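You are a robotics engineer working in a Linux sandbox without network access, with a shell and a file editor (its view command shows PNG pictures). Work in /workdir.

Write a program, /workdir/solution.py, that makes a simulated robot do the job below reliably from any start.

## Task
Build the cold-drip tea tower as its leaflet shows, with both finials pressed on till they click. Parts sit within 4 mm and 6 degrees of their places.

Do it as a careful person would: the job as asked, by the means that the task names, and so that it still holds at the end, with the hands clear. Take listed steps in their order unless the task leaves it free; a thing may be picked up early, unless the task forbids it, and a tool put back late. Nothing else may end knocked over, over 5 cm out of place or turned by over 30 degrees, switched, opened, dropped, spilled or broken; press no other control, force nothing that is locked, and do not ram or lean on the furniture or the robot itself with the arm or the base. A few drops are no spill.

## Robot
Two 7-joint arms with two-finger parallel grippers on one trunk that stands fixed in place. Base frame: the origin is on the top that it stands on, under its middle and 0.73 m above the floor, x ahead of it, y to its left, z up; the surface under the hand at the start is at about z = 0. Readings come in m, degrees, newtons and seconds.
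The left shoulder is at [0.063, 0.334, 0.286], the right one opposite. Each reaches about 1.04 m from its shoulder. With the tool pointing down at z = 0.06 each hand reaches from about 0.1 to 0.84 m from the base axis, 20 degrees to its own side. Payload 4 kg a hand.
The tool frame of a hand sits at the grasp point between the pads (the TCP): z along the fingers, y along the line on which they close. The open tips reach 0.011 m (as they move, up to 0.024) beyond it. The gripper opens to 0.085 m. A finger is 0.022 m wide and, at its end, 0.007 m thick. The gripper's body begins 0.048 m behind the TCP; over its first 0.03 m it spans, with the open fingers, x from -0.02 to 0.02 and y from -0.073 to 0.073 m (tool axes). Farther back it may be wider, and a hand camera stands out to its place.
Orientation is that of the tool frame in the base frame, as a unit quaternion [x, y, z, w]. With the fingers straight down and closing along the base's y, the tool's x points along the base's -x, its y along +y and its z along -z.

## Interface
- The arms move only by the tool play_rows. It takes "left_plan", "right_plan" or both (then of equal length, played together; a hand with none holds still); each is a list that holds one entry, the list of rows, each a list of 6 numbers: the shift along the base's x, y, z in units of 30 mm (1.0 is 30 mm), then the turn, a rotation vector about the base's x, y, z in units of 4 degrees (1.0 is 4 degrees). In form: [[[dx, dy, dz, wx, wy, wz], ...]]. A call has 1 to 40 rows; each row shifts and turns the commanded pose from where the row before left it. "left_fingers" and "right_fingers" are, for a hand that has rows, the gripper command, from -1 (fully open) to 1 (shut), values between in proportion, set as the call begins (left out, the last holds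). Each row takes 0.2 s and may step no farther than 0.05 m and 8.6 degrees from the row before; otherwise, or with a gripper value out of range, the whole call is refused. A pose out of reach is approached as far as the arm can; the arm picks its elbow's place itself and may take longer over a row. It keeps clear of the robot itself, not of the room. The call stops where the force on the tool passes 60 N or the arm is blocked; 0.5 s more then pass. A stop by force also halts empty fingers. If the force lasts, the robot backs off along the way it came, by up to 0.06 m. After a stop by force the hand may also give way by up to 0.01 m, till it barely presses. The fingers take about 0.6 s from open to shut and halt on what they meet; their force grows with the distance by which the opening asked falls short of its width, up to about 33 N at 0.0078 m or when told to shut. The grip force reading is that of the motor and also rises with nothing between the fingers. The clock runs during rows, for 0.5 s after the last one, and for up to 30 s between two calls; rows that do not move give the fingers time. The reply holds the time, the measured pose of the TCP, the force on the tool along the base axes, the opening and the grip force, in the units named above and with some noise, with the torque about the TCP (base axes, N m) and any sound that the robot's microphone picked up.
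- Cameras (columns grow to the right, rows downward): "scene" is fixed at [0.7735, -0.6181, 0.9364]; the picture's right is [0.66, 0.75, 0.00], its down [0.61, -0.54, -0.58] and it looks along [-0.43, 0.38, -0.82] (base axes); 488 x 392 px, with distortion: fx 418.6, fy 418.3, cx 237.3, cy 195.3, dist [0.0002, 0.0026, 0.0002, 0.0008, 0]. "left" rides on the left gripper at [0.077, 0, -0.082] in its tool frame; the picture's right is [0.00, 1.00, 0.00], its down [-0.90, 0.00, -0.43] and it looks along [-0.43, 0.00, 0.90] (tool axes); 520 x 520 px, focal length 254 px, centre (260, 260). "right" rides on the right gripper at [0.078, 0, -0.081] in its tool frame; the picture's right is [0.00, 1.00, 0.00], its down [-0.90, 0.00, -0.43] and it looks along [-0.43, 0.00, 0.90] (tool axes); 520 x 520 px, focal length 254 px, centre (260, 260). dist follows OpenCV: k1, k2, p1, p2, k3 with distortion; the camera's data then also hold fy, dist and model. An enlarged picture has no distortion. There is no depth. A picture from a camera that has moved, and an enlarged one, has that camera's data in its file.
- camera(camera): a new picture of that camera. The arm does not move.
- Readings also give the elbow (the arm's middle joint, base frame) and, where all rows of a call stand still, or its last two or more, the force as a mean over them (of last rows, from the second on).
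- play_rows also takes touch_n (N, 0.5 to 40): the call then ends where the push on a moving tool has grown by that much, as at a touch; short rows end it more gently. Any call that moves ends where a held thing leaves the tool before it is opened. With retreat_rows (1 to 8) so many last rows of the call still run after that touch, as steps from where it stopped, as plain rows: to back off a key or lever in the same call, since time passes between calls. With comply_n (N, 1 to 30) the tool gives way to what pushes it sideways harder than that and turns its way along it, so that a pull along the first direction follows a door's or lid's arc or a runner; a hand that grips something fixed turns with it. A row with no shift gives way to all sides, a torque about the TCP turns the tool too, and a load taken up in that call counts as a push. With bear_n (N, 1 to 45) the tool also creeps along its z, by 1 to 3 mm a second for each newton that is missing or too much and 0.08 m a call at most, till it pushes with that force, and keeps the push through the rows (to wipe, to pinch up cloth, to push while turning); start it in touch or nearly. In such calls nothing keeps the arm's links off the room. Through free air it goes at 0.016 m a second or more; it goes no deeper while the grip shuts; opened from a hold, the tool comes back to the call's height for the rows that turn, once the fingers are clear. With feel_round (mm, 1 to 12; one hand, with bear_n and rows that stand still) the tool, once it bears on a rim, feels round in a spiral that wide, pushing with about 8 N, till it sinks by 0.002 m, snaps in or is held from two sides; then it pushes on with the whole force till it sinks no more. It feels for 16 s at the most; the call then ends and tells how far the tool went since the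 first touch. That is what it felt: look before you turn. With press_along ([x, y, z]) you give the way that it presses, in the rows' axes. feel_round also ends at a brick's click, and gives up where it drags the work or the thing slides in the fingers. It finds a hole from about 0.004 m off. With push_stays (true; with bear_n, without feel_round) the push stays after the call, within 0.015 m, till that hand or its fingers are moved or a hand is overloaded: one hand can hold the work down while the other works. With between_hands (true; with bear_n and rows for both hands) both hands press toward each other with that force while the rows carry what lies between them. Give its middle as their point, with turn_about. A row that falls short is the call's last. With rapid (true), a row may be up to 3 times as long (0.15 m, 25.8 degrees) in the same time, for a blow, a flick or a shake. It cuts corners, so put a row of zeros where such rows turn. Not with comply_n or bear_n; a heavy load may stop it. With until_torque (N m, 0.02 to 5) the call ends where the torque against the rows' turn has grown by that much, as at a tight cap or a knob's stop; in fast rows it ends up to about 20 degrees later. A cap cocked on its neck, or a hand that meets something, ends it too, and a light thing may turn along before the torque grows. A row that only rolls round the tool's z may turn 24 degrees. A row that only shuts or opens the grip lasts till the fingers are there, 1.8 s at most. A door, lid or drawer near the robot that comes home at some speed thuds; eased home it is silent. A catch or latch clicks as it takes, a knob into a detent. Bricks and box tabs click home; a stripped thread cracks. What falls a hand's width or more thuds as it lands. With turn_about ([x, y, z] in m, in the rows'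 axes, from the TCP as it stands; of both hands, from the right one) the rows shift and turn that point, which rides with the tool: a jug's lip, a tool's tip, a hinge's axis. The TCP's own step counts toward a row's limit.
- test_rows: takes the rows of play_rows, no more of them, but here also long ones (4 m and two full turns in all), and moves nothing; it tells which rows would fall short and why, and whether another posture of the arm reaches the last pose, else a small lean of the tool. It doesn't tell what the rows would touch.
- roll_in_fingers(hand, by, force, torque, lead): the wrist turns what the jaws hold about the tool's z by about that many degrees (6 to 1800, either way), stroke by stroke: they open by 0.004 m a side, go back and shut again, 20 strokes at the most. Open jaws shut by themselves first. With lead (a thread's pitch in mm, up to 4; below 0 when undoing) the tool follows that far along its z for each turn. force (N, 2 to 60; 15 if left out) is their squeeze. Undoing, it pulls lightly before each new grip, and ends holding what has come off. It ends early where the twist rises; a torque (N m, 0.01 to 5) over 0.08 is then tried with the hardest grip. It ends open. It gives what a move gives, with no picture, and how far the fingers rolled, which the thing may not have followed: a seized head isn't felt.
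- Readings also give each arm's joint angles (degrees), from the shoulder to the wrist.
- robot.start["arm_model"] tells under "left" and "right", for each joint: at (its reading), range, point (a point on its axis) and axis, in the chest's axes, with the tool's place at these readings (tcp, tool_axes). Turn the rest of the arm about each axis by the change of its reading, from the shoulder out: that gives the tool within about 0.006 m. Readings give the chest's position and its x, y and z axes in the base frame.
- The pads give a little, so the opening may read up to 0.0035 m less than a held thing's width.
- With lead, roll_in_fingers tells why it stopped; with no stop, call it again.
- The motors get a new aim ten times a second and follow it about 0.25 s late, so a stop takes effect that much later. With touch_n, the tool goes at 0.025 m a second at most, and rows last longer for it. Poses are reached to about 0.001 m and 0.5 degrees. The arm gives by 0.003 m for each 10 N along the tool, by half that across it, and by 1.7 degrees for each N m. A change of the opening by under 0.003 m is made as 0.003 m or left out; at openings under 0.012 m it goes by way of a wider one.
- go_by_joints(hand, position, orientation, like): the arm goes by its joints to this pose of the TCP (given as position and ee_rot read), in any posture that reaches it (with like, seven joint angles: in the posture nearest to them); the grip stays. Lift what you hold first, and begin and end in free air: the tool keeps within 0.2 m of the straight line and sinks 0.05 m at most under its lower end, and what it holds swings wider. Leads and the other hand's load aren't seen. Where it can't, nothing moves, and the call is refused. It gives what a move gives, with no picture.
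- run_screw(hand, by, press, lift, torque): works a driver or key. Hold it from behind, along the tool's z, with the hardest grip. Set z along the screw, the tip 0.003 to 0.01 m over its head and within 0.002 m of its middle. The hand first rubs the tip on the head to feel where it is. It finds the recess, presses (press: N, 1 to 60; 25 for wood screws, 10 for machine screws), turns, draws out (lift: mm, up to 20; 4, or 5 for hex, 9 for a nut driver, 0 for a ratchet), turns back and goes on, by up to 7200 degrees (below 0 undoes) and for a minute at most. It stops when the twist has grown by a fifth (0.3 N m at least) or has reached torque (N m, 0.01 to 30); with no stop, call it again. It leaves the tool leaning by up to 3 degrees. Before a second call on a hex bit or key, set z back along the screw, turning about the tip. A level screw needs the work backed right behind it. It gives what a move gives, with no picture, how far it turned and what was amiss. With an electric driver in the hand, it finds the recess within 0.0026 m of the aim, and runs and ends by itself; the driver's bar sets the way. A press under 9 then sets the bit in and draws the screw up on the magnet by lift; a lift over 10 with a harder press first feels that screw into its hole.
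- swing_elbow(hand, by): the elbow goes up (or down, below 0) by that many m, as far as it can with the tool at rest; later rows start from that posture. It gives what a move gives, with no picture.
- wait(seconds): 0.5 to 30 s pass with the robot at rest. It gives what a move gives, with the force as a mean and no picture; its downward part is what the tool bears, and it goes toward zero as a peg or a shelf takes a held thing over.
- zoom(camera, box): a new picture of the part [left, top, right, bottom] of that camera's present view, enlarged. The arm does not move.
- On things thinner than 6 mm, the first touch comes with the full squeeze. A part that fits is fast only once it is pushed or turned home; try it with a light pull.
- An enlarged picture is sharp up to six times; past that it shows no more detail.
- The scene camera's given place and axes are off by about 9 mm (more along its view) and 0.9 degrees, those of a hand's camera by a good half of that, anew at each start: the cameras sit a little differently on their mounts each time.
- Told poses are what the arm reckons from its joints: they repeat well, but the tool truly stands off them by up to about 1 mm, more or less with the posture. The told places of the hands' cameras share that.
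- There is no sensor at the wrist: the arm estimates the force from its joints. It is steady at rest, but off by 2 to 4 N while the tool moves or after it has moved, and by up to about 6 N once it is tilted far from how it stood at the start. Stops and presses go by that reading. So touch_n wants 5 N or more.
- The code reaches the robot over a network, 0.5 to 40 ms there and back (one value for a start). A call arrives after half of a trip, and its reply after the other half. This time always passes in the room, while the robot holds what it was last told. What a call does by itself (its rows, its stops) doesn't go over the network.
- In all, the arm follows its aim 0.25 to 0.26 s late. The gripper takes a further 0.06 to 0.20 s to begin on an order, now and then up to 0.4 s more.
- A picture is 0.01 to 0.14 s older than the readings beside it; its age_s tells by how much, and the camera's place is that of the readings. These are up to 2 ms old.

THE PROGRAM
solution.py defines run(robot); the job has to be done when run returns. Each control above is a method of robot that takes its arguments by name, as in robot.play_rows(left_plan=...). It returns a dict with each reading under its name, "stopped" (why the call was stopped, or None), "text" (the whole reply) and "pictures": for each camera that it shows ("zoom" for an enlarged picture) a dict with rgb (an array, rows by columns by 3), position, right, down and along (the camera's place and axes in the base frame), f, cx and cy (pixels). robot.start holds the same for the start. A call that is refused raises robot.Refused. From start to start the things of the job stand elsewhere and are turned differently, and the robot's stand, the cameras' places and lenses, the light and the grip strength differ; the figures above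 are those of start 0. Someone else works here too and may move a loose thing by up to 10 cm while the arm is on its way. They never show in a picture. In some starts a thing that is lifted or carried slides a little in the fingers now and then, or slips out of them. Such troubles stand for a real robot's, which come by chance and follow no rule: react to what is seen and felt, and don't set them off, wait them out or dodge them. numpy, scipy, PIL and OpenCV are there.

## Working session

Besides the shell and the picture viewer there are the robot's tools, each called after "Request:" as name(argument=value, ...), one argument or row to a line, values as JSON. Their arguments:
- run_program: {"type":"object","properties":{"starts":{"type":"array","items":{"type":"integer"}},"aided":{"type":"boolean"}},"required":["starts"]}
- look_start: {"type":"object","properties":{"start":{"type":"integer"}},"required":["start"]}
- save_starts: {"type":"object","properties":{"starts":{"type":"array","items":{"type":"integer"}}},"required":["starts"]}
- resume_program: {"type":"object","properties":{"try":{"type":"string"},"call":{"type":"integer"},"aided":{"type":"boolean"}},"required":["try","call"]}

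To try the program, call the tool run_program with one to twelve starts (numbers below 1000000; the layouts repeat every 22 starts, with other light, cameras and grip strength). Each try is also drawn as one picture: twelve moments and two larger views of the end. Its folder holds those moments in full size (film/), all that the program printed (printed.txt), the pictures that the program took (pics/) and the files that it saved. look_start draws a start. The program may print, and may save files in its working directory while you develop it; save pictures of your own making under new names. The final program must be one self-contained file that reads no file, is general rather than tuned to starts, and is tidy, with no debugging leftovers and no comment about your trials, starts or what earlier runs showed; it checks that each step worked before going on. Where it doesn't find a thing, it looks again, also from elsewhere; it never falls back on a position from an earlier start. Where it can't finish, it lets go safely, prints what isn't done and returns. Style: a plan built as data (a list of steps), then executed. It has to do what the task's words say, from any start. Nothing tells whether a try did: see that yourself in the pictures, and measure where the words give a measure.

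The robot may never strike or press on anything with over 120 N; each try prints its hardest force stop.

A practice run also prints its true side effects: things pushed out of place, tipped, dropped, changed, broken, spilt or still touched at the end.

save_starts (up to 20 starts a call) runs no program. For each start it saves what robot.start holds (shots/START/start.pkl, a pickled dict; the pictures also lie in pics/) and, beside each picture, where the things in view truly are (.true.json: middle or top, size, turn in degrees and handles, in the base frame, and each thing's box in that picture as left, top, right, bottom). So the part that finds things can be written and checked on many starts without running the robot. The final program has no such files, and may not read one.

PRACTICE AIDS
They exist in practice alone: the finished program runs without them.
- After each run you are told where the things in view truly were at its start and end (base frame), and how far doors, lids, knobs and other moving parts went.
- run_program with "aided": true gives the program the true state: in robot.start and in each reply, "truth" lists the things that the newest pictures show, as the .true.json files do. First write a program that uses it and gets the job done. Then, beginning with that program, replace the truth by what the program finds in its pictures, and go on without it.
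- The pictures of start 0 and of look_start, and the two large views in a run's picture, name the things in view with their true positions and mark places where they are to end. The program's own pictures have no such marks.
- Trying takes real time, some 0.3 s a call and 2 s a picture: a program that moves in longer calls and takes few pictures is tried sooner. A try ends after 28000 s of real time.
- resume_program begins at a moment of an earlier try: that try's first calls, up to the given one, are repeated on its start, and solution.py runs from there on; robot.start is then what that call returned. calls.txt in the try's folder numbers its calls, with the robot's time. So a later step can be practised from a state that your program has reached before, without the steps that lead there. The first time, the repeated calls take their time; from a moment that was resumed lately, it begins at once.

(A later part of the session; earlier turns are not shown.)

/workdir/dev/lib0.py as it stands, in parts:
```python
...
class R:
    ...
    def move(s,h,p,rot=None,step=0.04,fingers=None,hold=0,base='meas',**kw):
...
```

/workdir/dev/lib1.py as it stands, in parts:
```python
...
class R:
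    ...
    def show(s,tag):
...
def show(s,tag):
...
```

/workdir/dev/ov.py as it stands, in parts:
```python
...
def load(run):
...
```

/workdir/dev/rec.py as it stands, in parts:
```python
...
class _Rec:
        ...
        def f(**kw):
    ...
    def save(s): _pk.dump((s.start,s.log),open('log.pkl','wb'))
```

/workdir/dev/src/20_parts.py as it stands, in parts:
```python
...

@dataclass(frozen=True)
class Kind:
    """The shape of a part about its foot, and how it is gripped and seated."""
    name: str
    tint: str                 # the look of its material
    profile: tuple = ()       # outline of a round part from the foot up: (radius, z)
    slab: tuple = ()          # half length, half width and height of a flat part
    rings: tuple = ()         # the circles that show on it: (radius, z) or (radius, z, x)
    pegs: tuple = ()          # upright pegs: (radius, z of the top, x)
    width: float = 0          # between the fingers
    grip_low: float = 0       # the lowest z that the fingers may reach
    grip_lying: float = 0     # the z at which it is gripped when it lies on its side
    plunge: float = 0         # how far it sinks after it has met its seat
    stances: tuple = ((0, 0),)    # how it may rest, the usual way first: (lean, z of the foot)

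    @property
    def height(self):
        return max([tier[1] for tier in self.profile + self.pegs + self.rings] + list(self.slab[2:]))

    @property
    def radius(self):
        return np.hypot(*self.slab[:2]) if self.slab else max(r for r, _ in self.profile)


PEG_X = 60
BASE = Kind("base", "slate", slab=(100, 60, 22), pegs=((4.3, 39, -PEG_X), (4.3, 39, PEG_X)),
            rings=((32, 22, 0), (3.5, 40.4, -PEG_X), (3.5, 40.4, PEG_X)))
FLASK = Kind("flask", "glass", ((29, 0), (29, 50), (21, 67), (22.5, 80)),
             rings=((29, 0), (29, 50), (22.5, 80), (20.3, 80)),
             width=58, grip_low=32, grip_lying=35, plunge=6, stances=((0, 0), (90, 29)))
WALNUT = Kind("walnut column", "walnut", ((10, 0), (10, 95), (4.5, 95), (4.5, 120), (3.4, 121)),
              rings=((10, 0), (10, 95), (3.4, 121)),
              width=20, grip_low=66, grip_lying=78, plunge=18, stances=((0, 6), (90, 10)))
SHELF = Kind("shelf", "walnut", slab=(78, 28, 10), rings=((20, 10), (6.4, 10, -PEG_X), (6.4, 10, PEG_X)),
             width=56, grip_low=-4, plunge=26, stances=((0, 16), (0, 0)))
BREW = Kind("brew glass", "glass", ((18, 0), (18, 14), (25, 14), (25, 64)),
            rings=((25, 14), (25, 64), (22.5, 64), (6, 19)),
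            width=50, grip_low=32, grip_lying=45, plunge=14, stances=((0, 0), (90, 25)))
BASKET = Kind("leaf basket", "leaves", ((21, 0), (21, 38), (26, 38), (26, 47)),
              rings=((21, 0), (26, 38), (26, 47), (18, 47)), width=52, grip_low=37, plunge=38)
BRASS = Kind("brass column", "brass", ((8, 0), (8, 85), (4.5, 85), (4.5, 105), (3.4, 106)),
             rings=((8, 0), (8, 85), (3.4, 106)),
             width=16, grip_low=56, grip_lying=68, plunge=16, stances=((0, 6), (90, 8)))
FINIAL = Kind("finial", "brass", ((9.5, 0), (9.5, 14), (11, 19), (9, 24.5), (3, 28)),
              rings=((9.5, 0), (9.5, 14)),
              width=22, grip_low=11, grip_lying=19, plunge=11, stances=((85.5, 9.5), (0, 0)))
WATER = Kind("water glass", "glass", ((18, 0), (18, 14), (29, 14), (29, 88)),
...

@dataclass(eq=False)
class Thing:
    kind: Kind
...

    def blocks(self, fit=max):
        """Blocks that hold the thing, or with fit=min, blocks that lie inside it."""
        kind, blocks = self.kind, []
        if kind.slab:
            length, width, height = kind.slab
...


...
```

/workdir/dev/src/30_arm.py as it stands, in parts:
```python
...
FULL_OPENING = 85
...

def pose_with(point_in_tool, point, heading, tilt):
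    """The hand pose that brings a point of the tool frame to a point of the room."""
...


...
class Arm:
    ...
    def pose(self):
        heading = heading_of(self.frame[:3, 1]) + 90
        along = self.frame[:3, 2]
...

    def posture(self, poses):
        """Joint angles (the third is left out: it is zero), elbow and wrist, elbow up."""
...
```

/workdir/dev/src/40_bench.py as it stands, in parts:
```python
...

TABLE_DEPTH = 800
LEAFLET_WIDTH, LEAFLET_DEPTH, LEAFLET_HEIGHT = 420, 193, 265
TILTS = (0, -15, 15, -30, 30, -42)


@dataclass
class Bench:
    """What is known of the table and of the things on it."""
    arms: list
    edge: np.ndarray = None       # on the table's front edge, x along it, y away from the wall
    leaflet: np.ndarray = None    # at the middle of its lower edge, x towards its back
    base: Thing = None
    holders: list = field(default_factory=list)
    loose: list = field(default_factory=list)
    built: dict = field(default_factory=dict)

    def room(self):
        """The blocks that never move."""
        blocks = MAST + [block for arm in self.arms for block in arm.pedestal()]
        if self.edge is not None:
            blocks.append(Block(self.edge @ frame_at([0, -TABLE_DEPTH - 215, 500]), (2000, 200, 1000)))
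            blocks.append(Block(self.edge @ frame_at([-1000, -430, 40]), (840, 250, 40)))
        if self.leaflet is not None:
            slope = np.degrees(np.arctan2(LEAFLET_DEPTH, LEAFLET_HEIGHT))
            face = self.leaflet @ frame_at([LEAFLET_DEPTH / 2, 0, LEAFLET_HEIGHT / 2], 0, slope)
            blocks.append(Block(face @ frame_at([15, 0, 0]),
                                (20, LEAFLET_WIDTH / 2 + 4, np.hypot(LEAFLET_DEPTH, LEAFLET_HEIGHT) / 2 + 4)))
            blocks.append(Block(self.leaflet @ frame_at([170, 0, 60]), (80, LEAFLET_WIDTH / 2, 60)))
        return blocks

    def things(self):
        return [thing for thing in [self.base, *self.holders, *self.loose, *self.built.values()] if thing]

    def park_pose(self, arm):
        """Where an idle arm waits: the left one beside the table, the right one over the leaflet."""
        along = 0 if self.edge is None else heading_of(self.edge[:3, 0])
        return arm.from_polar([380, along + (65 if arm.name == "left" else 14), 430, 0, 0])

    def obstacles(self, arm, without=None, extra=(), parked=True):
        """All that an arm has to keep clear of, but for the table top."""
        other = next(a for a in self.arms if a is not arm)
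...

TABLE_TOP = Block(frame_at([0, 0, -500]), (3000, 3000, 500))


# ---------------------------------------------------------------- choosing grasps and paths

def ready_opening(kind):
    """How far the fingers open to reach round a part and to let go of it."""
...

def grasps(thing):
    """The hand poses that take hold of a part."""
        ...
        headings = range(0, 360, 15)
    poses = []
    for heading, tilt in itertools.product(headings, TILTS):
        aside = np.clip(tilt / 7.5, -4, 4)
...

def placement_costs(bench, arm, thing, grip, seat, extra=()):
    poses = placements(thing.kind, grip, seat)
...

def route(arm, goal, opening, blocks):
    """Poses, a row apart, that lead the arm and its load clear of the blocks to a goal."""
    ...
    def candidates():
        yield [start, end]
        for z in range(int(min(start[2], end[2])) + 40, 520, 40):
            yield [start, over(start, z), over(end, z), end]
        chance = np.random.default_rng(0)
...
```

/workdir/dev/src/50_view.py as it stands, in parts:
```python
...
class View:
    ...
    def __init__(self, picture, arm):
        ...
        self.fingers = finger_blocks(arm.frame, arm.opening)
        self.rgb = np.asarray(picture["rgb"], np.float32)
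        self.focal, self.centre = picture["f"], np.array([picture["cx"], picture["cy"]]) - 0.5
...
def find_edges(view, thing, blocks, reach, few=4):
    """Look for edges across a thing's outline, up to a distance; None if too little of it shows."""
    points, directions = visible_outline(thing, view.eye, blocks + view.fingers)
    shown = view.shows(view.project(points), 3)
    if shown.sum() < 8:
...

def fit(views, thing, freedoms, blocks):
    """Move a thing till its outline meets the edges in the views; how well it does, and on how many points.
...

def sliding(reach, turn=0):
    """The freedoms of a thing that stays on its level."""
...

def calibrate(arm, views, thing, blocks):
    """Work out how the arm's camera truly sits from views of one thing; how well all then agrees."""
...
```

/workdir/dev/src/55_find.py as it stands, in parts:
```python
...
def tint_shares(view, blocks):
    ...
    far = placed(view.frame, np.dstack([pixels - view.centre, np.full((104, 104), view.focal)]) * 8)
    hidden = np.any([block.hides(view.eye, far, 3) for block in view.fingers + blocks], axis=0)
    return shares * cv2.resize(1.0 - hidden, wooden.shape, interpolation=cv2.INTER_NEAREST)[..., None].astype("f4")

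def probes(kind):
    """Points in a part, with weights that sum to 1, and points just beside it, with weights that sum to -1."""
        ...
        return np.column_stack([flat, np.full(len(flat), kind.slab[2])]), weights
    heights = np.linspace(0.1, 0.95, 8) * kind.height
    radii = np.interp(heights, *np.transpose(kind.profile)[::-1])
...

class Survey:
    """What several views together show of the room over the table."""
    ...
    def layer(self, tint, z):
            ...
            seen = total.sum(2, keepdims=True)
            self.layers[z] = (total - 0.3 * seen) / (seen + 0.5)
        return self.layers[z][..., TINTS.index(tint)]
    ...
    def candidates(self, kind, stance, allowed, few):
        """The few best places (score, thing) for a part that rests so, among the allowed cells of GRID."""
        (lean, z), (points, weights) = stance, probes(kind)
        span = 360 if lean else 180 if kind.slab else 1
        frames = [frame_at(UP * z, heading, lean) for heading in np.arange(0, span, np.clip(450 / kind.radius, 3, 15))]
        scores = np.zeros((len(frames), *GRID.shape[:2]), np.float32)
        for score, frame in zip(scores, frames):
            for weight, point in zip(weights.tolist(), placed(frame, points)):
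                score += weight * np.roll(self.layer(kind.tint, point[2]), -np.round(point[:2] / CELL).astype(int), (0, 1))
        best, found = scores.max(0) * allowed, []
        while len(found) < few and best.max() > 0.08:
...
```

View /workdir/dev/a.png

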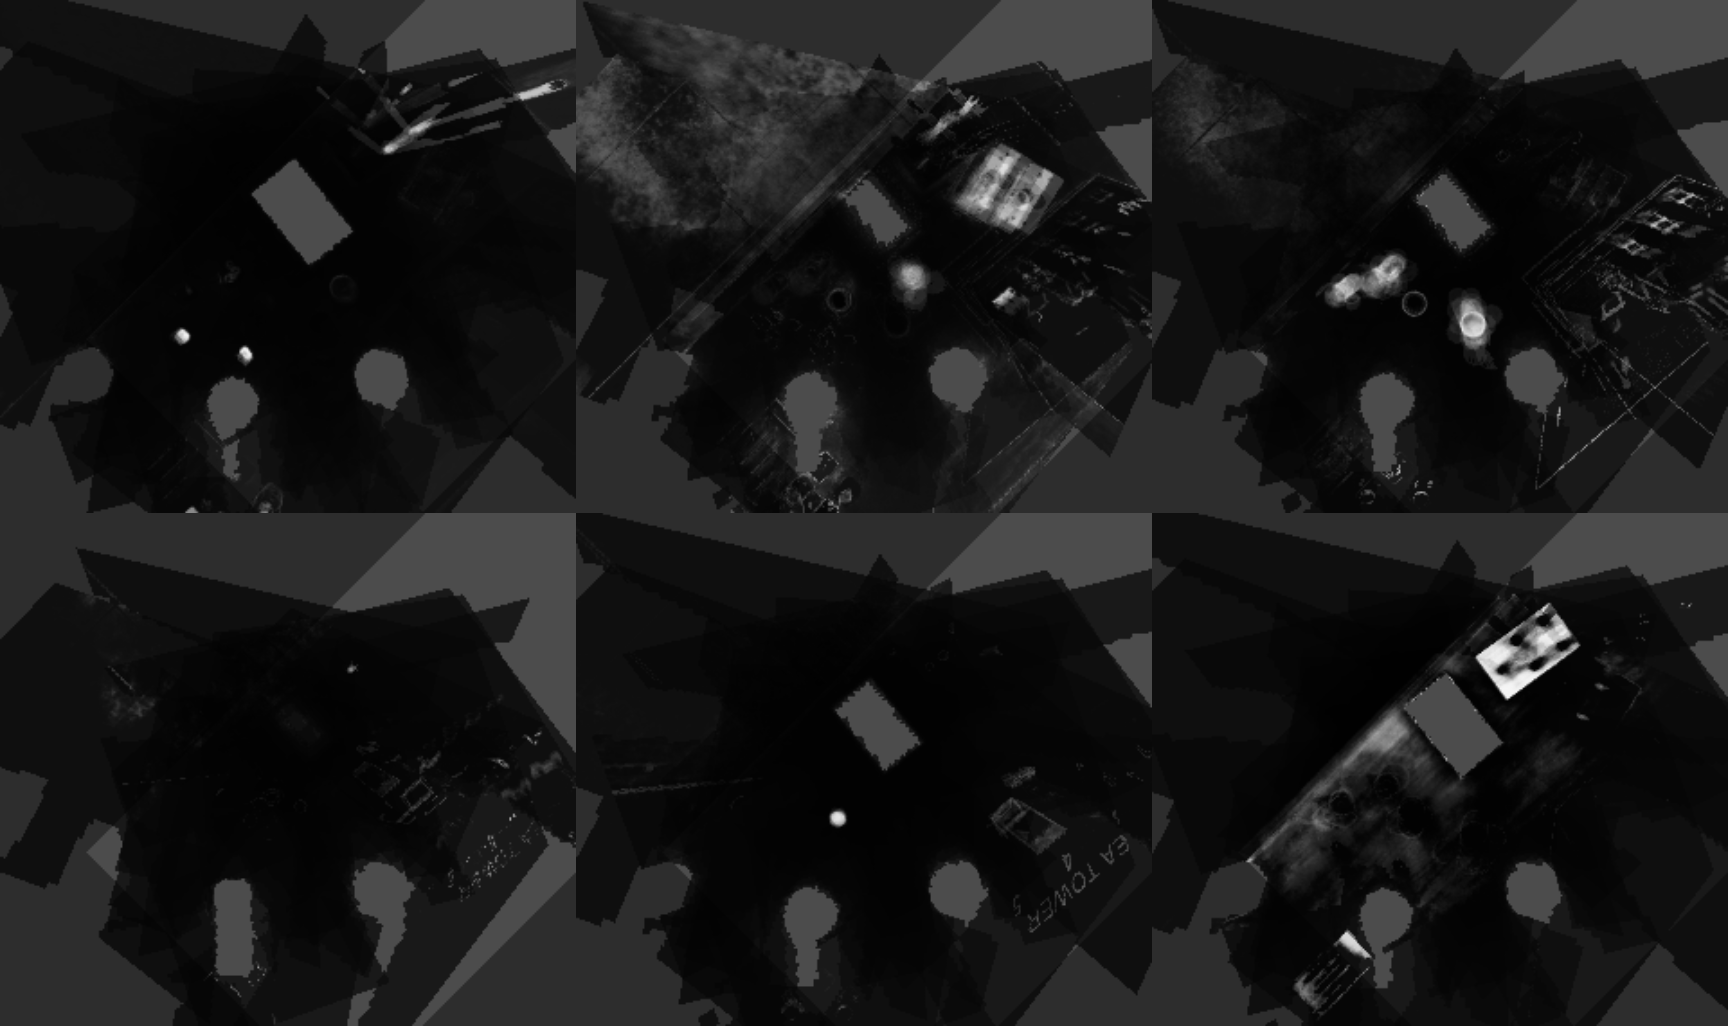

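```bash
cd /workdir/dev; python - <<'E'
def sub(p,a,b,n=1):
    s=open(p).read(); assert s.count(a)>=1,(p,a); open(p,'w').write(s.replace(a,b))
def cut(p,a,b,new):
    s=open(p).read(); i=s.index(a); j=s.index(b,i) if b else len(s); open(p,'w').write(s[:i]+new+s[j:])
# parts
cut('src/20_parts.py','@dataclass(frozen=True)\nclass Step','@dataclass(eq=False)\nclass Thing','''@dataclass(frozen=True)
class Step:
    """Seat a part on another one, at x along the base and with its foot at z, or press it home there."""
    panel: int                # the leaflet's panel
    action: str
    kind: Kind
    on: Kind
    x: float
    z: float

    def __str__(self):
        side = "" if self.x == 0 else " (first)" if self.x < 0 else " (second)"
        return f"panel {self.panel}: {self.action} the {self.kind.name}{side}"


PLAN = [
    Step(2, "seat", FLASK, BASE, 0, 16),
    Step(2, "seat", WALNUT, BASE, -PEG_X, 22),
    Step(2, "seat", WALNUT, BASE, PEG_X, 22),
    Step(3, "seat", SHELF, WALNUT, 0, 117),
    Step(4, "seat", BREW, SHELF, 0, 113),
    Step(4, "seat", BASKET, BREW, 0, 139),
    Step(5, "seat", BRASS, WALNUT, -PEG_X, 127),
    Step(5, "seat", BRASS, WALNUT, PEG_X, 127),
    Step(6, "seat", SHELF, BRASS, 0, 212),
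    Step(6, "seat", FINIAL, BRASS, -PEG_X, 224),
    Step(6, "press", FINIAL, BRASS, -PEG_X, 222),
    Step(6, "seat", FINIAL, BRASS, PEG_X, 224),
    Step(6, "press", FINIAL, BRASS, PEG_X, 222),
    Step(7, "seat", WATER, SHELF, 0, 208),
    Step(8, "seat", LID, WATER, 0, 290),
    Step(8, "seat", NEEDLE, LID, 0, 226),
]


''')
sub('src/20_parts.py','''    def blocks(self, fit=max):''','''    @property
    def heading(self):
        return heading_of(self.frame[:3, 1]) - 90

    @property
    def points(self):
        return placed(self.frame, surface_points(self.kind))

    def copy(self):
        return Thing(self.kind, self.frame.copy())

    def blocks(self, fit=max):''')
open('src/20_parts.py','a').write('''

def solid_blocks(things):
    """Blocks for as much of these things as one cannot see through."""
    return [block for thing in things if thing.kind.tint != "glass" for block in thing.blocks()]
''')
# arm
sub('src/30_arm.py','''def pose_with(''','''def pose_of(frame):
    heading, along = heading_of(frame[:3, 1]) + 90, frame[:3, 2]
    return np.array([*frame[:3, 3], heading, np.degrees(np.arctan2(-along @ level(heading), -along[2]))])


def pose_with(''')
cut('src/30_arm.py','''        heading = heading_of(self.frame[:3, 1]) + 90''','''    def posture''','''        return pose_of(self.frame)

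''')
# bench
cut('src/40_bench.py','TABLE_DEPTH = 800','# ---------------------------------------------------------------- choosing','''TABLE_DEPTH = 800
LOOSE_HEIGHT = 130                # nothing loose stands taller than this


def carpet(height):
    """A block over the whole table."""
    return Block(frame_at([0, 0, height - 500]), (3000, 3000, 500))


@dataclass
class Bench:
    """What is known of the table and of the things on it."""
    arms: list
    edge: np.ndarray = None       # on the table's front edge, x along it, y away from the wall
    leaflet: Thing = None
    base: Thing = None
    holders: list = field(default_factory=list)
    loose: list = field(default_factory=list)
    built: dict = field(default_factory=dict)

    def room(self):
        """The blocks that never move."""
        blocks = MAST + [block for arm in self.arms for block in arm.pedestal()]
        if self.edge is not None:
            blocks.append(box(self.edge, [0, -TABLE_DEPTH - 215, 500], (2000, 200, 1000)))
            blocks.append(box(self.edge, [-1000, -430, 40], (840, 250, 40)))
        if self.leaflet:
            length, width, _ = LEAFLET.slab
            blocks.append(box(self.leaflet.frame, [0, 0, -14], (length + 6, width + 8, 20)))
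            blocks.append(box(frame_at(self.leaflet.foot, self.leaflet.heading), [90, 0, -10], (35, width, 130)))
        return blocks

    def on_table(self, points, margin=0):
        """Whether each point is over the stretch of the table that belongs to the job."""
        along, out, _ = np.moveaxis(within(self.edge, points), -1, 0)
        return (np.abs(along - 340) < 480 - margin) & (np.abs(out + TABLE_DEPTH / 2) < TABLE_DEPTH / 2 - margin)

    def tower(self):
        return [self.base, *self.built.values()]

    def things(self):
        return [thing for thing in [*self.tower(), *self.holders, *self.loose] if thing]

    def other(self, arm):
        return next(a for a in self.arms if a is not arm)

    def park_pose(self, arm):
        """Where an idle arm waits: the left one beside the table, the right one over the leaflet."""
        along = 0 if self.edge is None else heading_of(self.edge[:3, 0])
        return arm.from_polar([380, along + (65 if arm.name == "left" else 14), 430, 0, 0])

    def obstacles(self, arm, without=None, parked=True):
        """All that an arm has to keep clear of, but for the table top."""
        other = self.other(arm)
        return (self.room() + other.blocks(self.park_pose(other) if parked else other.pose)
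                + [block for thing in self.things() if thing is not without for block in thing.blocks()])

    def supports(self, step):
        """The parts that take the part of a step, by the x of their places."""
        if step.on is BASE:
            return {0: self.base}
        return {done.x: thing for done, thing in self.built.items() if done.kind is step.on and step.x in (0, done.x)}

    def seat(self, step):
        """Where the part of a step has to go, as the parts under it stand."""
        supports = self.supports(step)
        feet = np.array([thing.foot + self.base.frame[:3, 0] * (step.x - x) for x, thing in supports.items()])
        heading = self.base.heading
        if len(supports) == 2:
            heading = heading_of(supports[PEG_X].foot - supports[-PEG_X].foot)
        return frame_at([*feet.mean(0)[:2], step.z], heading)


''')
sub('src/40_bench.py','TABLE_TOP','carpet(0)')
sub('src/40_bench.py','''def ready_opening''','''TILTS = (0, -15, 15, -30, 30, -42)


def ready_opening''')
cut('src/40_bench.py','def grasps(thing)','    poses = []','''def grasps(thing, any_way=False):
    """The hand poses that take hold of a part; with any_way, also those that only serve to shift it."""
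    kind, tip = thing.kind, finger_tip(thing.kind.width)
    headings = thing.heading + np.arange(0, 360, 180)
    if not kind.slab and (thing.upright or any_way and kind is FINIAL):
        headings = np.arange(0, 360, 15)
''')
sub('src/40_bench.py','itertools.product(headings, TILTS):','itertools.product(headings, TILTS + (45, -56, 56) * any_way):')
cut('src/40_bench.py','def placement_costs','def route','''def placement_costs(bench, arm, thing, grip, seat):
    poses = placements(thing.kind, grip, seat)
    if abs(poses[0, 4]) > 92:
        return poses, np.full(len(poses), np.inf)
    rise = max(thing.kind.plunge + 35, lift_height(Thing(thing.kind, seat)) - 10)
    costs = awkwardness(arm, poses, ready_opening(thing.kind), rise, bench.obstacles(arm, thing))
    return poses, costs + (poses[:, 4] / 60) ** 2


def holds(bench, thing, any_way=False):
    """The holds (cost, arm, grasp) that can be taken on a part, the best first."""
    found, poses = [], grasps(thing, any_way)
    for arm in bench.arms:
        costs = awkwardness(arm, poses, ready_opening(thing.kind), lift_height(thing), bench.obstacles(arm, thing))
        costs += (poses[:, 4] / (20 if thing.upright or any_way else 200)) ** 2
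        found += [(cost, arm, pose) for cost, pose in zip(costs, poses) if np.isfinite(cost)]
    return sorted(found, key=lambda hold: hold[0])


def best_way(bench, things, seat):
    """The best way (cost, thing, arm, grasp) to take one of these parts and put it on a seat, or None."""
    found, onward = [], {}
    for thing in things:
        for cost, arm, pose in holds(bench, thing):
            grip = np.linalg.inv(tool_frame(pose)) @ thing.frame
            key = thing, arm, round(upright_tilt(grip))
            if key not in onward:
                onward[key] = placement_costs(bench, arm, thing, grip, seat)[1].min()
            if np.isfinite(onward[key]):
                found.append((cost + onward[key], thing, arm, pose))
    return min(found, key=lambda way: way[0], default=None)


def free_spots(bench, arm, thing, grasp):
    """Hand poses that put a part, taken by this grasp, down on a free piece of the table; the roomiest first."""
    spots = GRID[::8, ::8][bench.on_table(GRID[::8, ::8], 60)]
    blocks = bench.obstacles(arm, thing)
    room = np.min([block.distance(spots + UP * 40) for block in blocks], axis=0) - thing.kind.radius
    worth = np.minimum(room, 110) - 0.15 * np.linalg.norm(spots - thing.foot, axis=1)
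    hold = np.linalg.inv(frame_at(thing.middle * [1, 1, 0], grasp[3])) @ tool_frame(grasp)
    for spot in spots[[i for i in np.argsort(-worth)[:60] if room[i] > 15]]:
        poses = np.array([pose_of(frame_at(spot, heading) @ hold) for heading in range(0, 360, 30)])
        costs = awkwardness(arm, poses, ready_opening(thing.kind), lift_height(thing), blocks)
        yield from poses[[i for i in np.argsort(costs)[:4] if costs[i] < 4]]


def vantage(bench, arm, point, turn, tilt, distance, clear_of):
    """A pose, over a height and as near as can be to the wished one, from which the camera sees a point."""
    wishes = np.array(list(itertools.product(range(-100, 101, 25), range(-30, 31, 15), (0, 50, 100))))
    bearing = heading_of(point - arm.shoulder)
    poses = np.array([pose_with([60, 0, distance + back - 82], point, bearing + a, b) for a, b, back in wishes])
    costs = awkwardness(arm, poses, arm.opening, 0, bench.obstacles(arm) + [carpet(clear_of)])
    costs += (((wishes - [turn, tilt, 0]) / [25, 15, 60]) ** 2).sum(1)
    return poses[costs.argmin()] if np.isfinite(costs.min()) else None


''')
sub('src/40_bench.py','''        yield [start, end]
        for z in range(int(min(start[2], end[2])) + 40, 520, 40):
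''','''        cruise = min(start[2], end[2])
        if np.linalg.norm(goal[:2] - arm.pose[:2]) > 70:
            cruise = max(cruise, LOOSE_HEIGHT + 40 + (arm.held.kind.grip_low if arm.held else 0))
        else:
            yield [start, end]
        for z in range(int(cruise), 520, 40):
''')
# view
sub('src/50_view.py','''        self.rgb =''','''        self.load = arm.held.blocks() if arm.held else []
        self.rgb =''')
sub('src/50_view.py','''    points, directions = visible_outline(thing, view.eye, blocks + view.fingers)
''','''    hand = view.fingers + view.load * (thing is not view.arm.held)
    points, directions = visible_outline(thing, view.eye, blocks + hand)
''')
cut('src/50_view.py','def fit(','def sliding','''def fit(views, things, freedoms, blocks):
    """Move things as one till their outlines meet the edges in the views; how well they then do, from 0 to 1.

    Each row of freedoms is a shift and a turn by which the things may be off.
    """
    freedoms, kind = np.array(freedoms, float), things[0].kind
    shifts, turns = np.linalg.norm(freedoms.reshape(-1, 2, 3), axis=2).T
    size = (shifts + np.radians(turns) * max(kind.radius, kind.height / 2)).max()
    for reach in (size + 1, min(size, 3), 1.5):
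        found = [find_edges(view, thing, blocks + solid_blocks(t for t in things if t is not thing), reach)
                 for thing in things for view in views]
        if not any(found):
            return 0.0
        edges, pivot = Edges.joined(filter(None, found)), things[0].middle
        lever = edges.lever(pivot) @ freedoms.T
        tolerance, change = max(reach / 7, 0.3), np.zeros(len(freedoms))
        if reach > size:
            guesses = qmc.Halton(len(freedoms), seed=0).random(min(13 ** len(freedoms), 2000)) * 2 - 1
            some = np.linspace(0, len(lever) - 1, min(len(lever), 300)).astype(int)
            fewer = Edges(*(column[some] for column in vars(edges).values()))
            change = guesses[fewer.match(guesses @ lever[some].T, tolerance).max(2).sum(1).argmax()]
        change = settle(edges, lever, change, np.geomspace(tolerance, max(tolerance / 2, 0.25), 6))
        for thing in things:
            thing.frame = moved(thing.frame, pivot, change @ freedoms)
    return edges.match(lever @ change, 0.4).max(1).sum() / (len(lever) + 5)


''')
sub('src/50_view.py','''def calibrate(''','''def fit_loose(views, thing, reach, blocks):
    """Fit a part that rests on the table or a holder; one that lies is tried either way round."""
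    if thing.upright:
        return fit(views, [thing], sliding(reach, reach * 0.7 * bool(thing.kind.slab)), blocks)
    tries = [Thing(thing.kind, moved(thing.frame, thing.middle, np.array([0, 0, 0, 0, 0, turn]))) for turn in (0, 180)]
    qualities = [fit(views, [t], sliding(reach, min(60 * reach / thing.kind.height, 20)), blocks) for t in tries]
    thing.frame = tries[np.argmax(qualities)].frame
    return max(qualities)


def calibrate(''')
# find
cut('src/55_find.py','def probes','    if kind.slab:','''def probes(kind, lying):
    """Points in a part, with weights that sum to 1, and points just beside it, with weights that sum to -1."""
''')
cut('src/55_find.py','    heights = np.linspace(0.1','class Survey','''    heights = np.linspace(2 if lying else max(kind.grip_low - 8, 2), kind.height - 2, 8)
    radii = np.interp(heights, *np.transpose(kind.profile)[::-1])
    weights = radii ** 2 / (radii @ radii)
    rings = [*zip(0.6 * radii, heights, weights), *zip(radii + 8, heights, -weights * (1 - 0.3 * lying))]
    rings += [(3, -7, -0.15), (3, kind.height + 7, -0.15)] * lying
    return np.vstack([circle(r, z, count=8) for r, z, _ in rings]), np.repeat([ring[2] / 8 for ring in rings], 8)


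''')
sub('src/55_find.py','for block in view.fingers + blocks]','for block in view.fingers + view.load + blocks]')
sub('src/55_find.py','(seen + 0.5)','(seen + 1)')
sub('src/55_find.py','''        (lean, z), (points, weights) = stance, probes(kind)
''','''        lean, z = stance
        points, weights = probes(kind, lean != 0)
''')
sub('src/55_find.py','''        frames = [frame_at(UP * z, heading, lean) for heading in np.arange(0, span, np.clip(450 / kind.radius, 3, 15))]
''','''        frames = [frame_at(UP * z - level(heading) * kind.height / 2 * (lean > 0), heading, lean)
                  for heading in np.arange(0, span, np.clip(450 / max(kind.radius, kind.height / 2), 3, 15))]
''')
sub('src/55_find.py','''                score += weight * np.roll(self.layer(kind.tint, point[2]), -np.round(point[:2] / CELL).astype(int), (0, 1))
''','''                cells = np.round(point[:2] / CELL).astype(int)
                score += weight * np.roll(self.layer(kind.tint, point[2]), -cells, (0, 1))
''')
open('src/55_find.py','a').write('''
    def sharpest(self, point, few=7):
        """The few views that show a point the largest."""
        views = [view for view in self.views if view.shows(view.project(point), 10)
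                 and not any(block.hides(view.eye, point) for block in view.fingers + self.blocks)]
        return sorted(views, key=lambda view: np.linalg.norm(view.eye - point))[:few]

    def find(self, kinds, allowed, known, stances):
        """As many parts of these kinds as the views plainly show in the allowed cells, apart from the known things."""
        rated, kinds, found = [], list(kinds), []
        for kind in dict.fromkeys(kinds):
            for stance in kind.stances[stances]:
                for score, thing in self.candidates(kind, stance, allowed, kinds.count(kind) + 3):
                    quality = fit_loose(self.sharpest(thing.middle), thing, 8, self.blocks)
                    if score > 0.15 and quality > 0.3:
                        rated.append((quality + score / 4, thing))
        for _, thing in sorted(rated, key=lambda pair: -pair[0]):
            if thing.kind in kinds and not any(overlap(thing, other) for other in known + found):
                kinds.remove(thing.kind)
                found.append(thing)
        return found


def overlap(a, b):
    """Whether two things would have to share their room; a holder may have parts in it."""
    if RACK in (a.kind, b.kind) and {a.kind, b.kind} & {WALNUT, BRASS, NEEDLE} or REST in (a.kind, b.kind):
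        return False
    return any(block.distance(np.vstack([one.points, one.middle])).min() < -3
               for one, other in ((a, b), (b, a)) for block in other.blocks())
''')
E
cat > src/70_job.py <<'E'


# ---------------------------------------------------------------- doing the job

TOUCH = 8                     # newtons that count as a touch
PLAIN = 0.3                   # the least quality of a fit that counts as seeing a thing
ATTEMPTS = 6
# Where each hand looks to take in the table: along and across its front edge.
LOOKOUTS = {"left": ((560, -130), (300, -130), (60, -200), (90, -480)),
            "right": ((90, -520), (320, -480), (330, -200), (620, -250), (560, -500))}
# From where a hand looks at one spot: turn, tilt and distance.
ROUND_VIEWS = ((-100, 0, 250), (-40, -25, 270), (0, 0, 370), (40, 25, 270), (100, 0, 250))


class Missing(Setback):
    """A thing is not where it was last seen."""

    def __init__(self, thing):
        super().__init__(f"the {thing.kind.name} is not where it was")
        self.thing = thing


class Builder:
    """The skills that the plan's steps call for."""

    def __init__(self, robot):
        self.rig = Rig(robot)
        self.bench = Bench(self.rig.arms)
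        self.doubts = []          # things that have left their known places

    # -------- moving

    def check_hold(self, arm):
        if arm.held and arm.opening < arm.held.kind.width - 6:
            thing, arm.held = arm.held, None
            raise Missing(thing)

    def arrive(self, arm, goal, reply):
        """Check that a move has ended at its goal, with the part still in the fingers."""
        if reply["stopped"]:
            self.rig.call("wait", seconds=1)
        self.check_hold(arm)
        if np.linalg.norm(arm.pose[:3] - goal[:3]) > 5:
            raise Setback(f"the {arm.name} hand was held up: {reply['stopped'] or 'out of reach'}")

    def go(self, arm, goal, opening=None, clear_of=0):
        """Travel to a pose, clear of all that is known and of a height over the table."""
        blocks = self.bench.obstacles(arm, parked=False) + [carpet(clear_of)]
        poses = route(arm, goal, max(arm.opening, opening or 0), blocks)
        self.arrive(arm, goal, self.rig.play(arm, poses, opening))

    def slide(self, arm, goal, **options):
        self.arrive(arm, goal, self.rig.line(arm, goal, **options))

    def park(self, arm, clear_of=0):
        """Take an arm out of the way, and let it put its elbow up again."""
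        pose = self.bench.park_pose(arm)
        if np.linalg.norm(arm.pose[:3] - pose[:3]) > 10:
            self.go(arm, pose, clear_of=clear_of)
        if abs(arm.joints[2]) > 20 and not arm.held:
            self.rig.unfold(arm, pose)

    def use(self, arm, clear_of=0):
        """Leave the table to one arm."""
        self.park(self.bench.other(arm), clear_of)
        if abs(arm.joints[2]) > 35:
            self.park(arm, clear_of)

    def overlook(self, arm, pose, heights, opening=None):
        """Go to the first of these heights over a pose at which the hand has room."""
        poses = np.array([raised(pose, height) for height in heights])
        costs = awkwardness(arm, poses, opening or arm.opening, 0, self.bench.obstacles(arm))
        self.go(arm, poses[np.argmax(costs < 5) if costs.min() < 5 else -1], opening)

    # -------- finding

    def visit(self, arm, looks, clear_of):
        """Go to these looks (point, turn, tilt, distance), as far as the arm can, and take a picture at each."""
        self.use(arm, clear_of)
        for look in looks:
            pose = vantage(self.bench, arm, *look, clear_of)
            if pose is not None:
                self.go(arm, pose, None if arm.held else FULL_OPENING, clear_of)
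                yield self.rig.picture(arm)

    def scan_table(self, turn, clear_of):
        return [view for arm in self.rig.arms for view in self.visit(
            arm, [(placed(self.bench.edge, [*spot, 0]), turn, 0, 450) for spot in LOOKOUTS[arm.name]], clear_of)]

    def get_ready(self):
        """Raise the arms, find the table, the leaflet and the base, gauge the cameras and find the parts."""
        bench, rig = self.bench, self.rig
        for arm in rig.arms:
            if arm.pose[2] < 340:
                self.slide(arm, raised(arm.pose, 340 - arm.pose[2]))
        for arm in rig.arms:
            rig.unfold(arm, bench.park_pose(arm))
        left, right = rig.arms
        self.go(left, left.from_polar([400, -20, 420, 0, 0]))
        views = [rig.picture(left), rig.picture(right)]
        bench.edge = Survey(views, bench.room()).table_edge()
        for turn in (0, 50, -50):
            views += self.scan_table(turn, 280)
            survey = Survey(views, bench.room())
            bench.edge = survey.table_edge()
            found = [survey.candidates(kind, kind.stances[0], bench.on_table(GRID), 1) for kind in (LEAFLET, BASE)]
            if all(best and best[0][0] > 0.25 for best in found):
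                bench.leaflet, bench.base = (best[0][1] for best in found)
                break
        else:
            raise Setback("the base and the leaflet were not found")
        for arm in reversed(rig.arms):
            views += self.gauge_camera(arm, [view for view in views if view.arm is arm])
        self.take_stock(views, slice(1))
        bench.holders += [Thing(REST, frame_at(shelf.foot * [1, 1, 0], shelf.heading))
                          for shelf in bench.loose if shelf.kind is SHELF]

    def gauge_camera(self, arm, views):
        """Look at the base from all round to learn how the camera sits; the wide views taken for it."""
        base, wide, close = self.bench.base, [], []
        for view in self.visit(arm, [(base.foot, *wish) for wish in ROUND_VIEWS], LOOSE_HEIGHT):
            wide.append(view)
            close.append(self.rig.picture(arm, placed(base.frame, circle(130, 22))))
        calibrate(arm, views + close, base, self.bench.room())
        return wide

    def wanted(self):
        """The kinds of the parts that are still needed and have no known place."""
        kinds = [step.kind for step in PLAN if step.action == "seat"] + [RACK]
        for thing in self.bench.things() + [arm.held for arm in self.rig.arms if arm.held]:
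            if thing.kind in kinds:
                kinds.remove(thing.kind)
        return kinds

    def take_stock(self, views, stances):
        """Add the wanted parts that these views show."""
        bench = self.bench
        blocks = bench.room() + [block for thing in bench.tower() for block in thing.blocks()]
        survey = Survey(views, blocks)
        allowed = bench.on_table(GRID) & np.all([block.distance(GRID + UP * 10) > 4 for block in blocks], axis=0)
        for thing in survey.find(self.wanted(), allowed, bench.things(), stances):
            (bench.holders if thing.kind is RACK else bench.loose).append(thing)

    def search(self, arm, near=None):
        """Look for the wanted parts: round the place where one was last seen, then all over the table."""
        views = []
        if near is not None:
            views += self.visit(arm, [(near * [1, 1, 0], turn, 0, 360) for turn in (-70, 0, 70)], LOOSE_HEIGHT)
            self.take_stock(views, slice(None))
        for turn in (50, -50):
            if set(self.wanted()) - {RACK}:
                views += self.scan_table(turn, LOOSE_HEIGHT)
                self.take_stock(views, slice(None))

    def sight(self, arm, thing, reach):
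        """Look at a loose part and put its place right; how far that was off."""
        before, around = thing.copy(), thing.middle + np.vstack([np.eye(3), -np.eye(3)]) * (reach + 6)
        view = self.rig.picture(arm, np.vstack([thing.points + offset - thing.middle for offset in around]))
        blocks = self.bench.room() + solid_blocks(other for other in self.bench.things() if other is not thing)
        if fit_loose([view], thing, reach, blocks) < PLAIN:
            thing.frame = before.frame
            raise Missing(thing)
        return np.linalg.norm(thing.points - before.points, axis=1).max()

    # -------- picking

    def pick(self, arm, thing, grasp):
        """Take a part by this grasp and lift it clear; False if the look from above calls for a new choice."""
        rig, rise, opening = self.rig, lift_height(thing), ready_opening(thing.kind)
        hold = np.linalg.inv(thing.frame) @ tool_frame(grasp)
        self.use(arm)
        self.overlook(arm, grasp, np.linspace(max(rise, 160 - grasp[2]), rise, 4), opening)
        if self.sight(arm, thing, 9) > 5:
            return False
        self.go(arm, raised(pose_of(thing.frame @ hold), rise))
        if self.sight(arm, thing, 4) > 5:
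            return False
        grasp = pose_of(thing.frame @ hold)
        self.slide(arm, raised(grasp, rise))
        self.slide(arm, grasp, stride=5, touch_n=TOUCH)
        self.sight(arm, thing, 3)
        self.slide(arm, pose_of(thing.frame @ hold))
        rig.fingers(arm, 0)
        if abs(arm.opening - thing.kind.width) > 4.5:
            rig.fingers(arm, opening)
            raise Missing(thing)
        self.bench.loose.remove(thing)
        arm.take(thing)
        view = rig.picture(arm, thing.points)
        turn = 4 if thing.kind.slab or not thing.upright else 0
        fit([view], [thing], sliding(2, turn), solid_blocks(self.bench.things()))
        arm.take(thing)
        self.slide(arm, raised(arm.pose, rise), stride=10)
        return True

    def feel_in_hand(self, arm, view):
        """Follow a part that has slid or turned in the fingers."""
        thing, (x, y, z) = arm.held, arm.frame[:3, :3].T
        freedoms = np.vstack([np.hstack([[4 * x, y, 5 * z], np.zeros((3, 3))]), [0, 0, 0, *5 * y]])
        before = thing.frame.copy()
        fit([view], [thing], freedoms, [])
        thing.frame = before

    def let_go(self, arm):
        """Open the fingers and rise clear of the part."""
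        thing, arm.held = arm.held, None
        self.rig.fingers(arm, ready_opening(thing.kind))
        self.slide(arm, raised(arm.pose, lift_height(thing) - 10), stride=15)
        return thing

    def put_down(self, arm, pose):
        """Put the held part on the table."""
        self.go(arm, raised(pose, lift_height(arm.held)))
        self.rig.line(arm, raised(pose, -2), stride=3, touch_n=TOUCH)
        self.bench.loose.append(arm.held)
        self.let_go(arm)

    def shift(self, things, seat):
        """Move one of these parts, none of which can be brought to the seat as it lies, to a better spot."""
        bench = self.bench
        for thing in things:
            for _, arm, grasp in holds(bench, thing, any_way=True)[:6]:
                start = thing.frame
                for pose in itertools.islice(free_spots(bench, arm, thing, grasp), 20):
                    thing.frame = tool_frame(pose) @ np.linalg.inv(tool_frame(grasp)) @ start
                    way = best_way(bench, [thing], seat)
                    thing.frame = start
                    if way and way[0] < 7:
                        if self.pick(arm, thing, grasp):
                            self.put_down(arm, pose)
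                        return
        raise Setback(f"the {things[0].kind.name} cannot be reached")

    def fetch(self, step):
        """Get the part of a step into a hand that can seat it."""
        for _ in range(5):
            things, seat = [thing for thing in self.bench.loose if thing.kind is step.kind], self.bench.seat(step)
            if not things:
                raise Setback(f"no {step.kind.name} was found")
            way = best_way(self.bench, things, seat)
            if way is None:
                self.shift(things, seat)
            elif self.pick(way[2], way[1], way[3]):
                return way[2]
        raise Setback(f"the {step.kind.name} was not picked up")

    # -------- seating

    def sight_tower(self, arm, reach):
        tower = self.bench.tower()
        view = self.rig.picture(arm, np.vstack([thing.points + [d, d, 0] for thing in tower for d in (-12, 12)]))
        if fit([view], tower, sliding(reach, reach / 3), self.bench.room()) < PLAIN:
            raise Missing(self.bench.base)
        return view

    def line_up(self, arm, step):
        """Hold the part just over its seat, as both are seen; the pose in which it will sit."""
        bench, thing = self.bench, arm.held
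        poses, costs = placement_costs(bench, arm, thing, arm.grip, bench.seat(step))
        if not np.isfinite(costs.min()):
            raise Setback(f"the {thing.kind.name} cannot be seated as it is held")
        choice, low = costs.argmin(), thing.kind.plunge + 25
        high = max(max(part.points[:, 2].max() for part in bench.tower()) + 25 - step.z, low + 25)
        aside = level(poses[choice, 3] + 90) * 50 * bool(thing.kind.slab)
        self.overlook(arm, shifted(poses[choice], aside), np.linspace(high, low + 10, 4))
        views = [self.sight_tower(arm, 8)]
        self.go(arm, raised(placements(thing.kind, arm.grip, bench.seat(step))[choice], low))
        views.append(self.sight_tower(arm, 2))
        supports = list(bench.supports(step).values())
        close = self.rig.picture(arm, np.vstack([thing.points, thing.points - UP * (low + 10)]))
        for support in supports:
            others = solid_blocks(part for part in bench.tower() if part is not support)
            fit(views + [close], [support], sliding(1.5, 0.5 * bool(support.kind.slab)), others)
        self.feel_in_hand(arm, close)
        return placements(thing.kind, arm.grip, bench.seat(step))[choice]

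    def seat(self, step):
        """Bring a part to its seat, lower it by feel, let go and look at it."""
        arm = next((arm for arm in self.rig.arms if arm.held), None) or self.fetch(step)
        goal = self.line_up(arm, step)
        self.slide(arm, raised(goal, step.kind.plunge + 8))
        self.rig.line(arm, raised(goal, -5), stride=3, touch_n=TOUCH)
        self.check_hold(arm)
        if arm.pose[2] > goal[2] + 2.5:
            self.rig.play(arm, [arm.pose] * 3, bear_n=TOUCH, feel_round=4, press_along=[0, 0, -1])
            self.check_hold(arm)
        if arm.pose[2] > goal[2] + 2.5:
            self.slide(arm, raised(arm.pose, goal[2] + step.kind.plunge + 25 - arm.pose[2]), stride=10)
            raise Setback(f"the {step.kind.name} did not go down onto its seat")
        thing = self.bench.built[step] = arm.held
        thing.frame = self.bench.seat(step)
        self.let_go(arm)
        self.inspect(arm, step)

    def inspect(self, arm, step):
        thing = self.bench.built[step]
        others = solid_blocks(part for part in self.bench.tower() if part is not thing)
        view = self.rig.picture(arm, np.vstack([thing.points + [d, d, 0] for d in (-8, 8)]))
        fit([view], [thing], sliding(3, bool(thing.kind.slab)), others)

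    def press(self, step):
        """Press a finial home with the tips of the shut fingers, till it clicks."""
        bench = self.bench
        finial = next(thing for done, thing in bench.built.items() if done.kind is FINIAL and done.x == step.x)
        top = finial.foot + UP * FINIAL.height
        poses = np.array([pose_with([0, 0, finger_tip(0)], top, heading, 0) for heading in range(0, 360, 15)])
        costs = np.array([awkwardness(arm, poses, 0, 30, bench.obstacles(arm, finial))
                          + 2 * (np.linalg.norm(arm.pose[:3] - top) > 150) for arm in self.rig.arms])
        which, choice = np.unravel_index(costs.argmin(), costs.shape)
        arm, pose = self.rig.arms[which], poses[choice]
        self.use(arm)
        self.go(arm, raised(pose, 30), 0)
        self.sight_tower(arm, 3)
        pose = pose_with([0, 0, finger_tip(0)], finial.foot + UP * FINIAL.height, pose[3], 0)
        self.slide(arm, raised(pose, 6))
        reply = self.rig.line(arm, raised(pose, -14), stride=1, touch_n=20)
        self.slide(arm, raised(pose, 30))
        if "snap" not in reply["text"]:
            raise Setback("the finial did not click")
        finial.frame[2, 3] = step.z

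    # -------- the whole

    def recover(self, setback):
        """Get the hands into free air and the knowledge of the table right again."""
        arm = max(self.rig.arms, key=lambda a: np.linalg.norm(a.pose[:3] - self.bench.park_pose(a)[:3]))
        if arm.pose[2] < LOOSE_HEIGHT + 30:
            self.rig.line(arm, raised(arm.pose, 60), stride=5, touch_n=15)
        near = None
        if isinstance(setback, Missing) and setback.thing is not self.bench.base:
            near = setback.thing.middle
            if setback.thing in self.bench.loose:
                self.bench.loose.remove(setback.thing)
        if not arm.held:
            self.search(arm, near)

    def carry_out(self, step):
        for attempt in range(ATTEMPTS):
            try:
                return getattr(self, step.action)(step)
            except Setback as setback:
                print(f"{step}: {setback}")
                if attempt == ATTEMPTS - 1:
                    raise
                self.recover(setback)


def run(robot):
    builder, to_do = Builder(robot), list(PLAN)
    try:
        builder.get_ready()
        while to_do:
            builder.carry_out(to_do[0])
            to_do.pop(0)
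        print("The tower is built.")
    except Setback as setback:
        print(f"Stopped: {setback}. Not done: " + "; ".join(map(str, to_do)))
    for arm in builder.rig.arms:
        builder.park(arm)
E
python - <<'E'
p='/workdir/dev/src/30_arm.py'; s=open(p).read()
s=s.replace('''    @property
    def pose(self):''','''    def take(self, thing):
        """Let a part ride with the tool from where it is now."""
        self.held, self.grip = thing, np.linalg.inv(self.frame) @ thing.frame

    @property
    def pose(self):''')
open(p,'w').write(s)
E
cat > tail.py <<'E'

# ---- dev only
_run=run; _LOG=[]
def _wrap_fit():
    global fit
    f0=fit
    def fit(views,things,freedoms,blocks):
        b=[t.frame.copy() for t in things]; q=f0(views,things,freedoms,blocks)
        fr=sys._getframe(1); who=fr.f_code.co_name
        if who=='fit_loose': who=fr.f_back.f_code.co_name
        if who=='<listcomp>': who=fr.f_back.f_back.f_code.co_name
        if who!='find': _R.log.append(('fit',dict(who=who,q=q,kinds=[t.kind.name for t in things],before=b,after=[t.frame.copy() for t in things],freedoms=np.array(freedoms,float),views=[v.n for v in views],blocks=[(x.frame,x.half,x.round) for x in blocks]),None))
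        return q
import sys,traceback
def run(robot):
    global _R
    _R=_Rec(robot); _wrap_fit()
    p0=Rig.picture
    def picture(s,arm,around=None):
        v=p0(s,arm,around); v.n=len(_R.log)-1
        _R.log.append(('view',dict(n=v.n,mount=arm.mount.copy(),held=arm.held and (arm.held.kind.name,arm.held.frame.copy())),None)); return v
    Rig.picture=picture
    def mark(name):
        m=getattr(Builder,name)
        def w(s,*a,**k):
            b=s.bench
            _R.log.append(('mark',dict(name=name,arg=str(a[0]) if a and isinstance(a[0],(Step,Exception)) else '',things=[(t.kind.name,t.frame.copy()) for t in b.things()],edge=b.edge,leaflet=b.leaflet and b.leaflet.frame,mounts={x.name:x.mount.copy() for x in b.arms}),None))
            try: return m(s,*a,**k)
            except Setback as e:
                if name in('seat','press','get_ready','recover'): _R.log.append(('setback',dict(text=str(e),where=[f'{f.name}' for f in traceback.extract_tb(e.__traceback__) if f.name!='w']),None))
                raise
        setattr(Builder,name,w)
    for n in ('get_ready','seat','press','recover','pick','line_up','let_go','shift','search'):
        if hasattr(Builder,n): mark(n)
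    try: _run(_R)
    finally:
        _R.save(); print('t',[r['time'] for _,_,r in _R.log if isinstance(r,dict) and 'time' in r][-1],'real',round(_tm.time()-_R.t0))
E
cat > mk.sh <<'E'
#!/bin/bash
cd /workdir; cat dev/src/[1-7]*.py > solution.py; [ "$1" = final ] || cat dev/rec.py dev/tail.py >> solution.py; python -c "import ast;ast.parse(open('solution.py').read())"; wc -l solution.py
E
chmod +x mk.sh; ./mk.sh; python -m pyflakes /workdir/solution.py 2>&1 | head
sed -i 's/\[1-6\]/[1-7]/' layouts.py
cat > t7.py <<'E'
from ov import *
M=pickle.load(open('mounts.pkl','rb'))
for s in range(22,33):
    st,arms,views,things,T=load(f'015_start{s}')
    for h,a in arms.items(): a.mount=M[s,h]
    B=Builder.__new__(Builder); bench=B.bench=Bench(list(arms.values())); B.rig=bench; t0=time.time()
    full=[v for v in views if not v.zoom]
    bench.base=[t for t in things if t.kind is BASE][0]
    tl=[t for t in T if t['name']=='leaflet'][0]; bench.leaflet=Thing(LEAFLET,frame_at(np.array(tl['centre'])*1000-level(tl['yaw']+90)*19.5,tl['yaw']+90,-60))
    bench.edge=Survey(full[:8],[]).table_edge()
    B.take_stock(full,slice(1)); out=[]
    for t in bench.loose:
        o=min([o for o in things if o.kind is t.kind],key=lambda o:np.linalg.norm(o.middle-t.middle)); out.append('%s %.0f'%(t.kind.name[:3],np.linalg.norm(o.middle-t.middle))+('/%d'%angle_between(o.axis,t.axis) if not t.upright else ''))
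    print(s,'%.0fs'%(time.time()-t0),[k.name for k in B.wanted()],*out)
E
python t7.py
```

```text
1547 solution.py
python3.13: No module named pyflakes
22 13s [] lid 2 she 3 bra 3 she 3 bra 4 fin 1/0 lea 1 wal 2 wal 3 fin 1/3 fla 1 dri 2 bre 1 wat 1
23 13s [] lid 1 she 2 bra 4 fin 1/0 bra 2 she 3 lea 1 fin 1/0 wal 2 wal 3 bre 2 wat 2 dri 2 fla 4
24 13s ['water glass'] lid 1 she 1 she 2 bra 4 bra 5 wal 3 fin 1/1 wal 5 lea 2 fin 2/162 bre 2 fla 2 dri 2
25 13s [] lid 2 she 1 fin 3/1 bra 1 lea 2 she 1 bra 3 wal 2 wal 1 fin 1/15 bre 0 fla 3 dri 1 wat 1
26 13s [] lid 0 she 1 she 1 fin 2/0 lea 1 bra 1 bra 2 fin 1/0 wal 1 wal 1 fla 2 wat 3 bre 0 dri 2
27 13s ['water glass'] lid 2 bra 1 bra 1 she 2 fin 1/0 lea 2 she 1 wal 1 fin 3/161 bre 3 dri 1 fla 3 wal 7
28 13s [] lid 1 wal 2 bra 5 she 2 wal 2 fin 1/0 she 1 fin 2/1 bra 3 lea 2 dri 2 bre 2 wat 2 fla 4
29 13s [] lid 1 she 1 she 1 bra 1 bra 1 wal 1 fin 1/1 wal 1 lea 1 dri 1 fin 7/10 bre 0 wat 1 fla 3
30 13s [] lid 1 bra 4 fin 1/0 she 1 she 1 bra 3 fin 1/1 lea 1 wal 3 wal 3 bre 2 dri 2 wat 2 fla 1
31 13s [] she 2 lid 1 bra 2 she 1 bra 1 fin 1/2 wal 2 wal 2 fin 2/5 lea 1 dri 1 bre 0 wat 1 fla 3
32 13s [] she 2 she 2 bra 2 wal 2 bra 1 lea 1 lid 1 fin 3/167 dri 2 wat 2 bre 2 fin 3/148 fla 1 wal 11
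```

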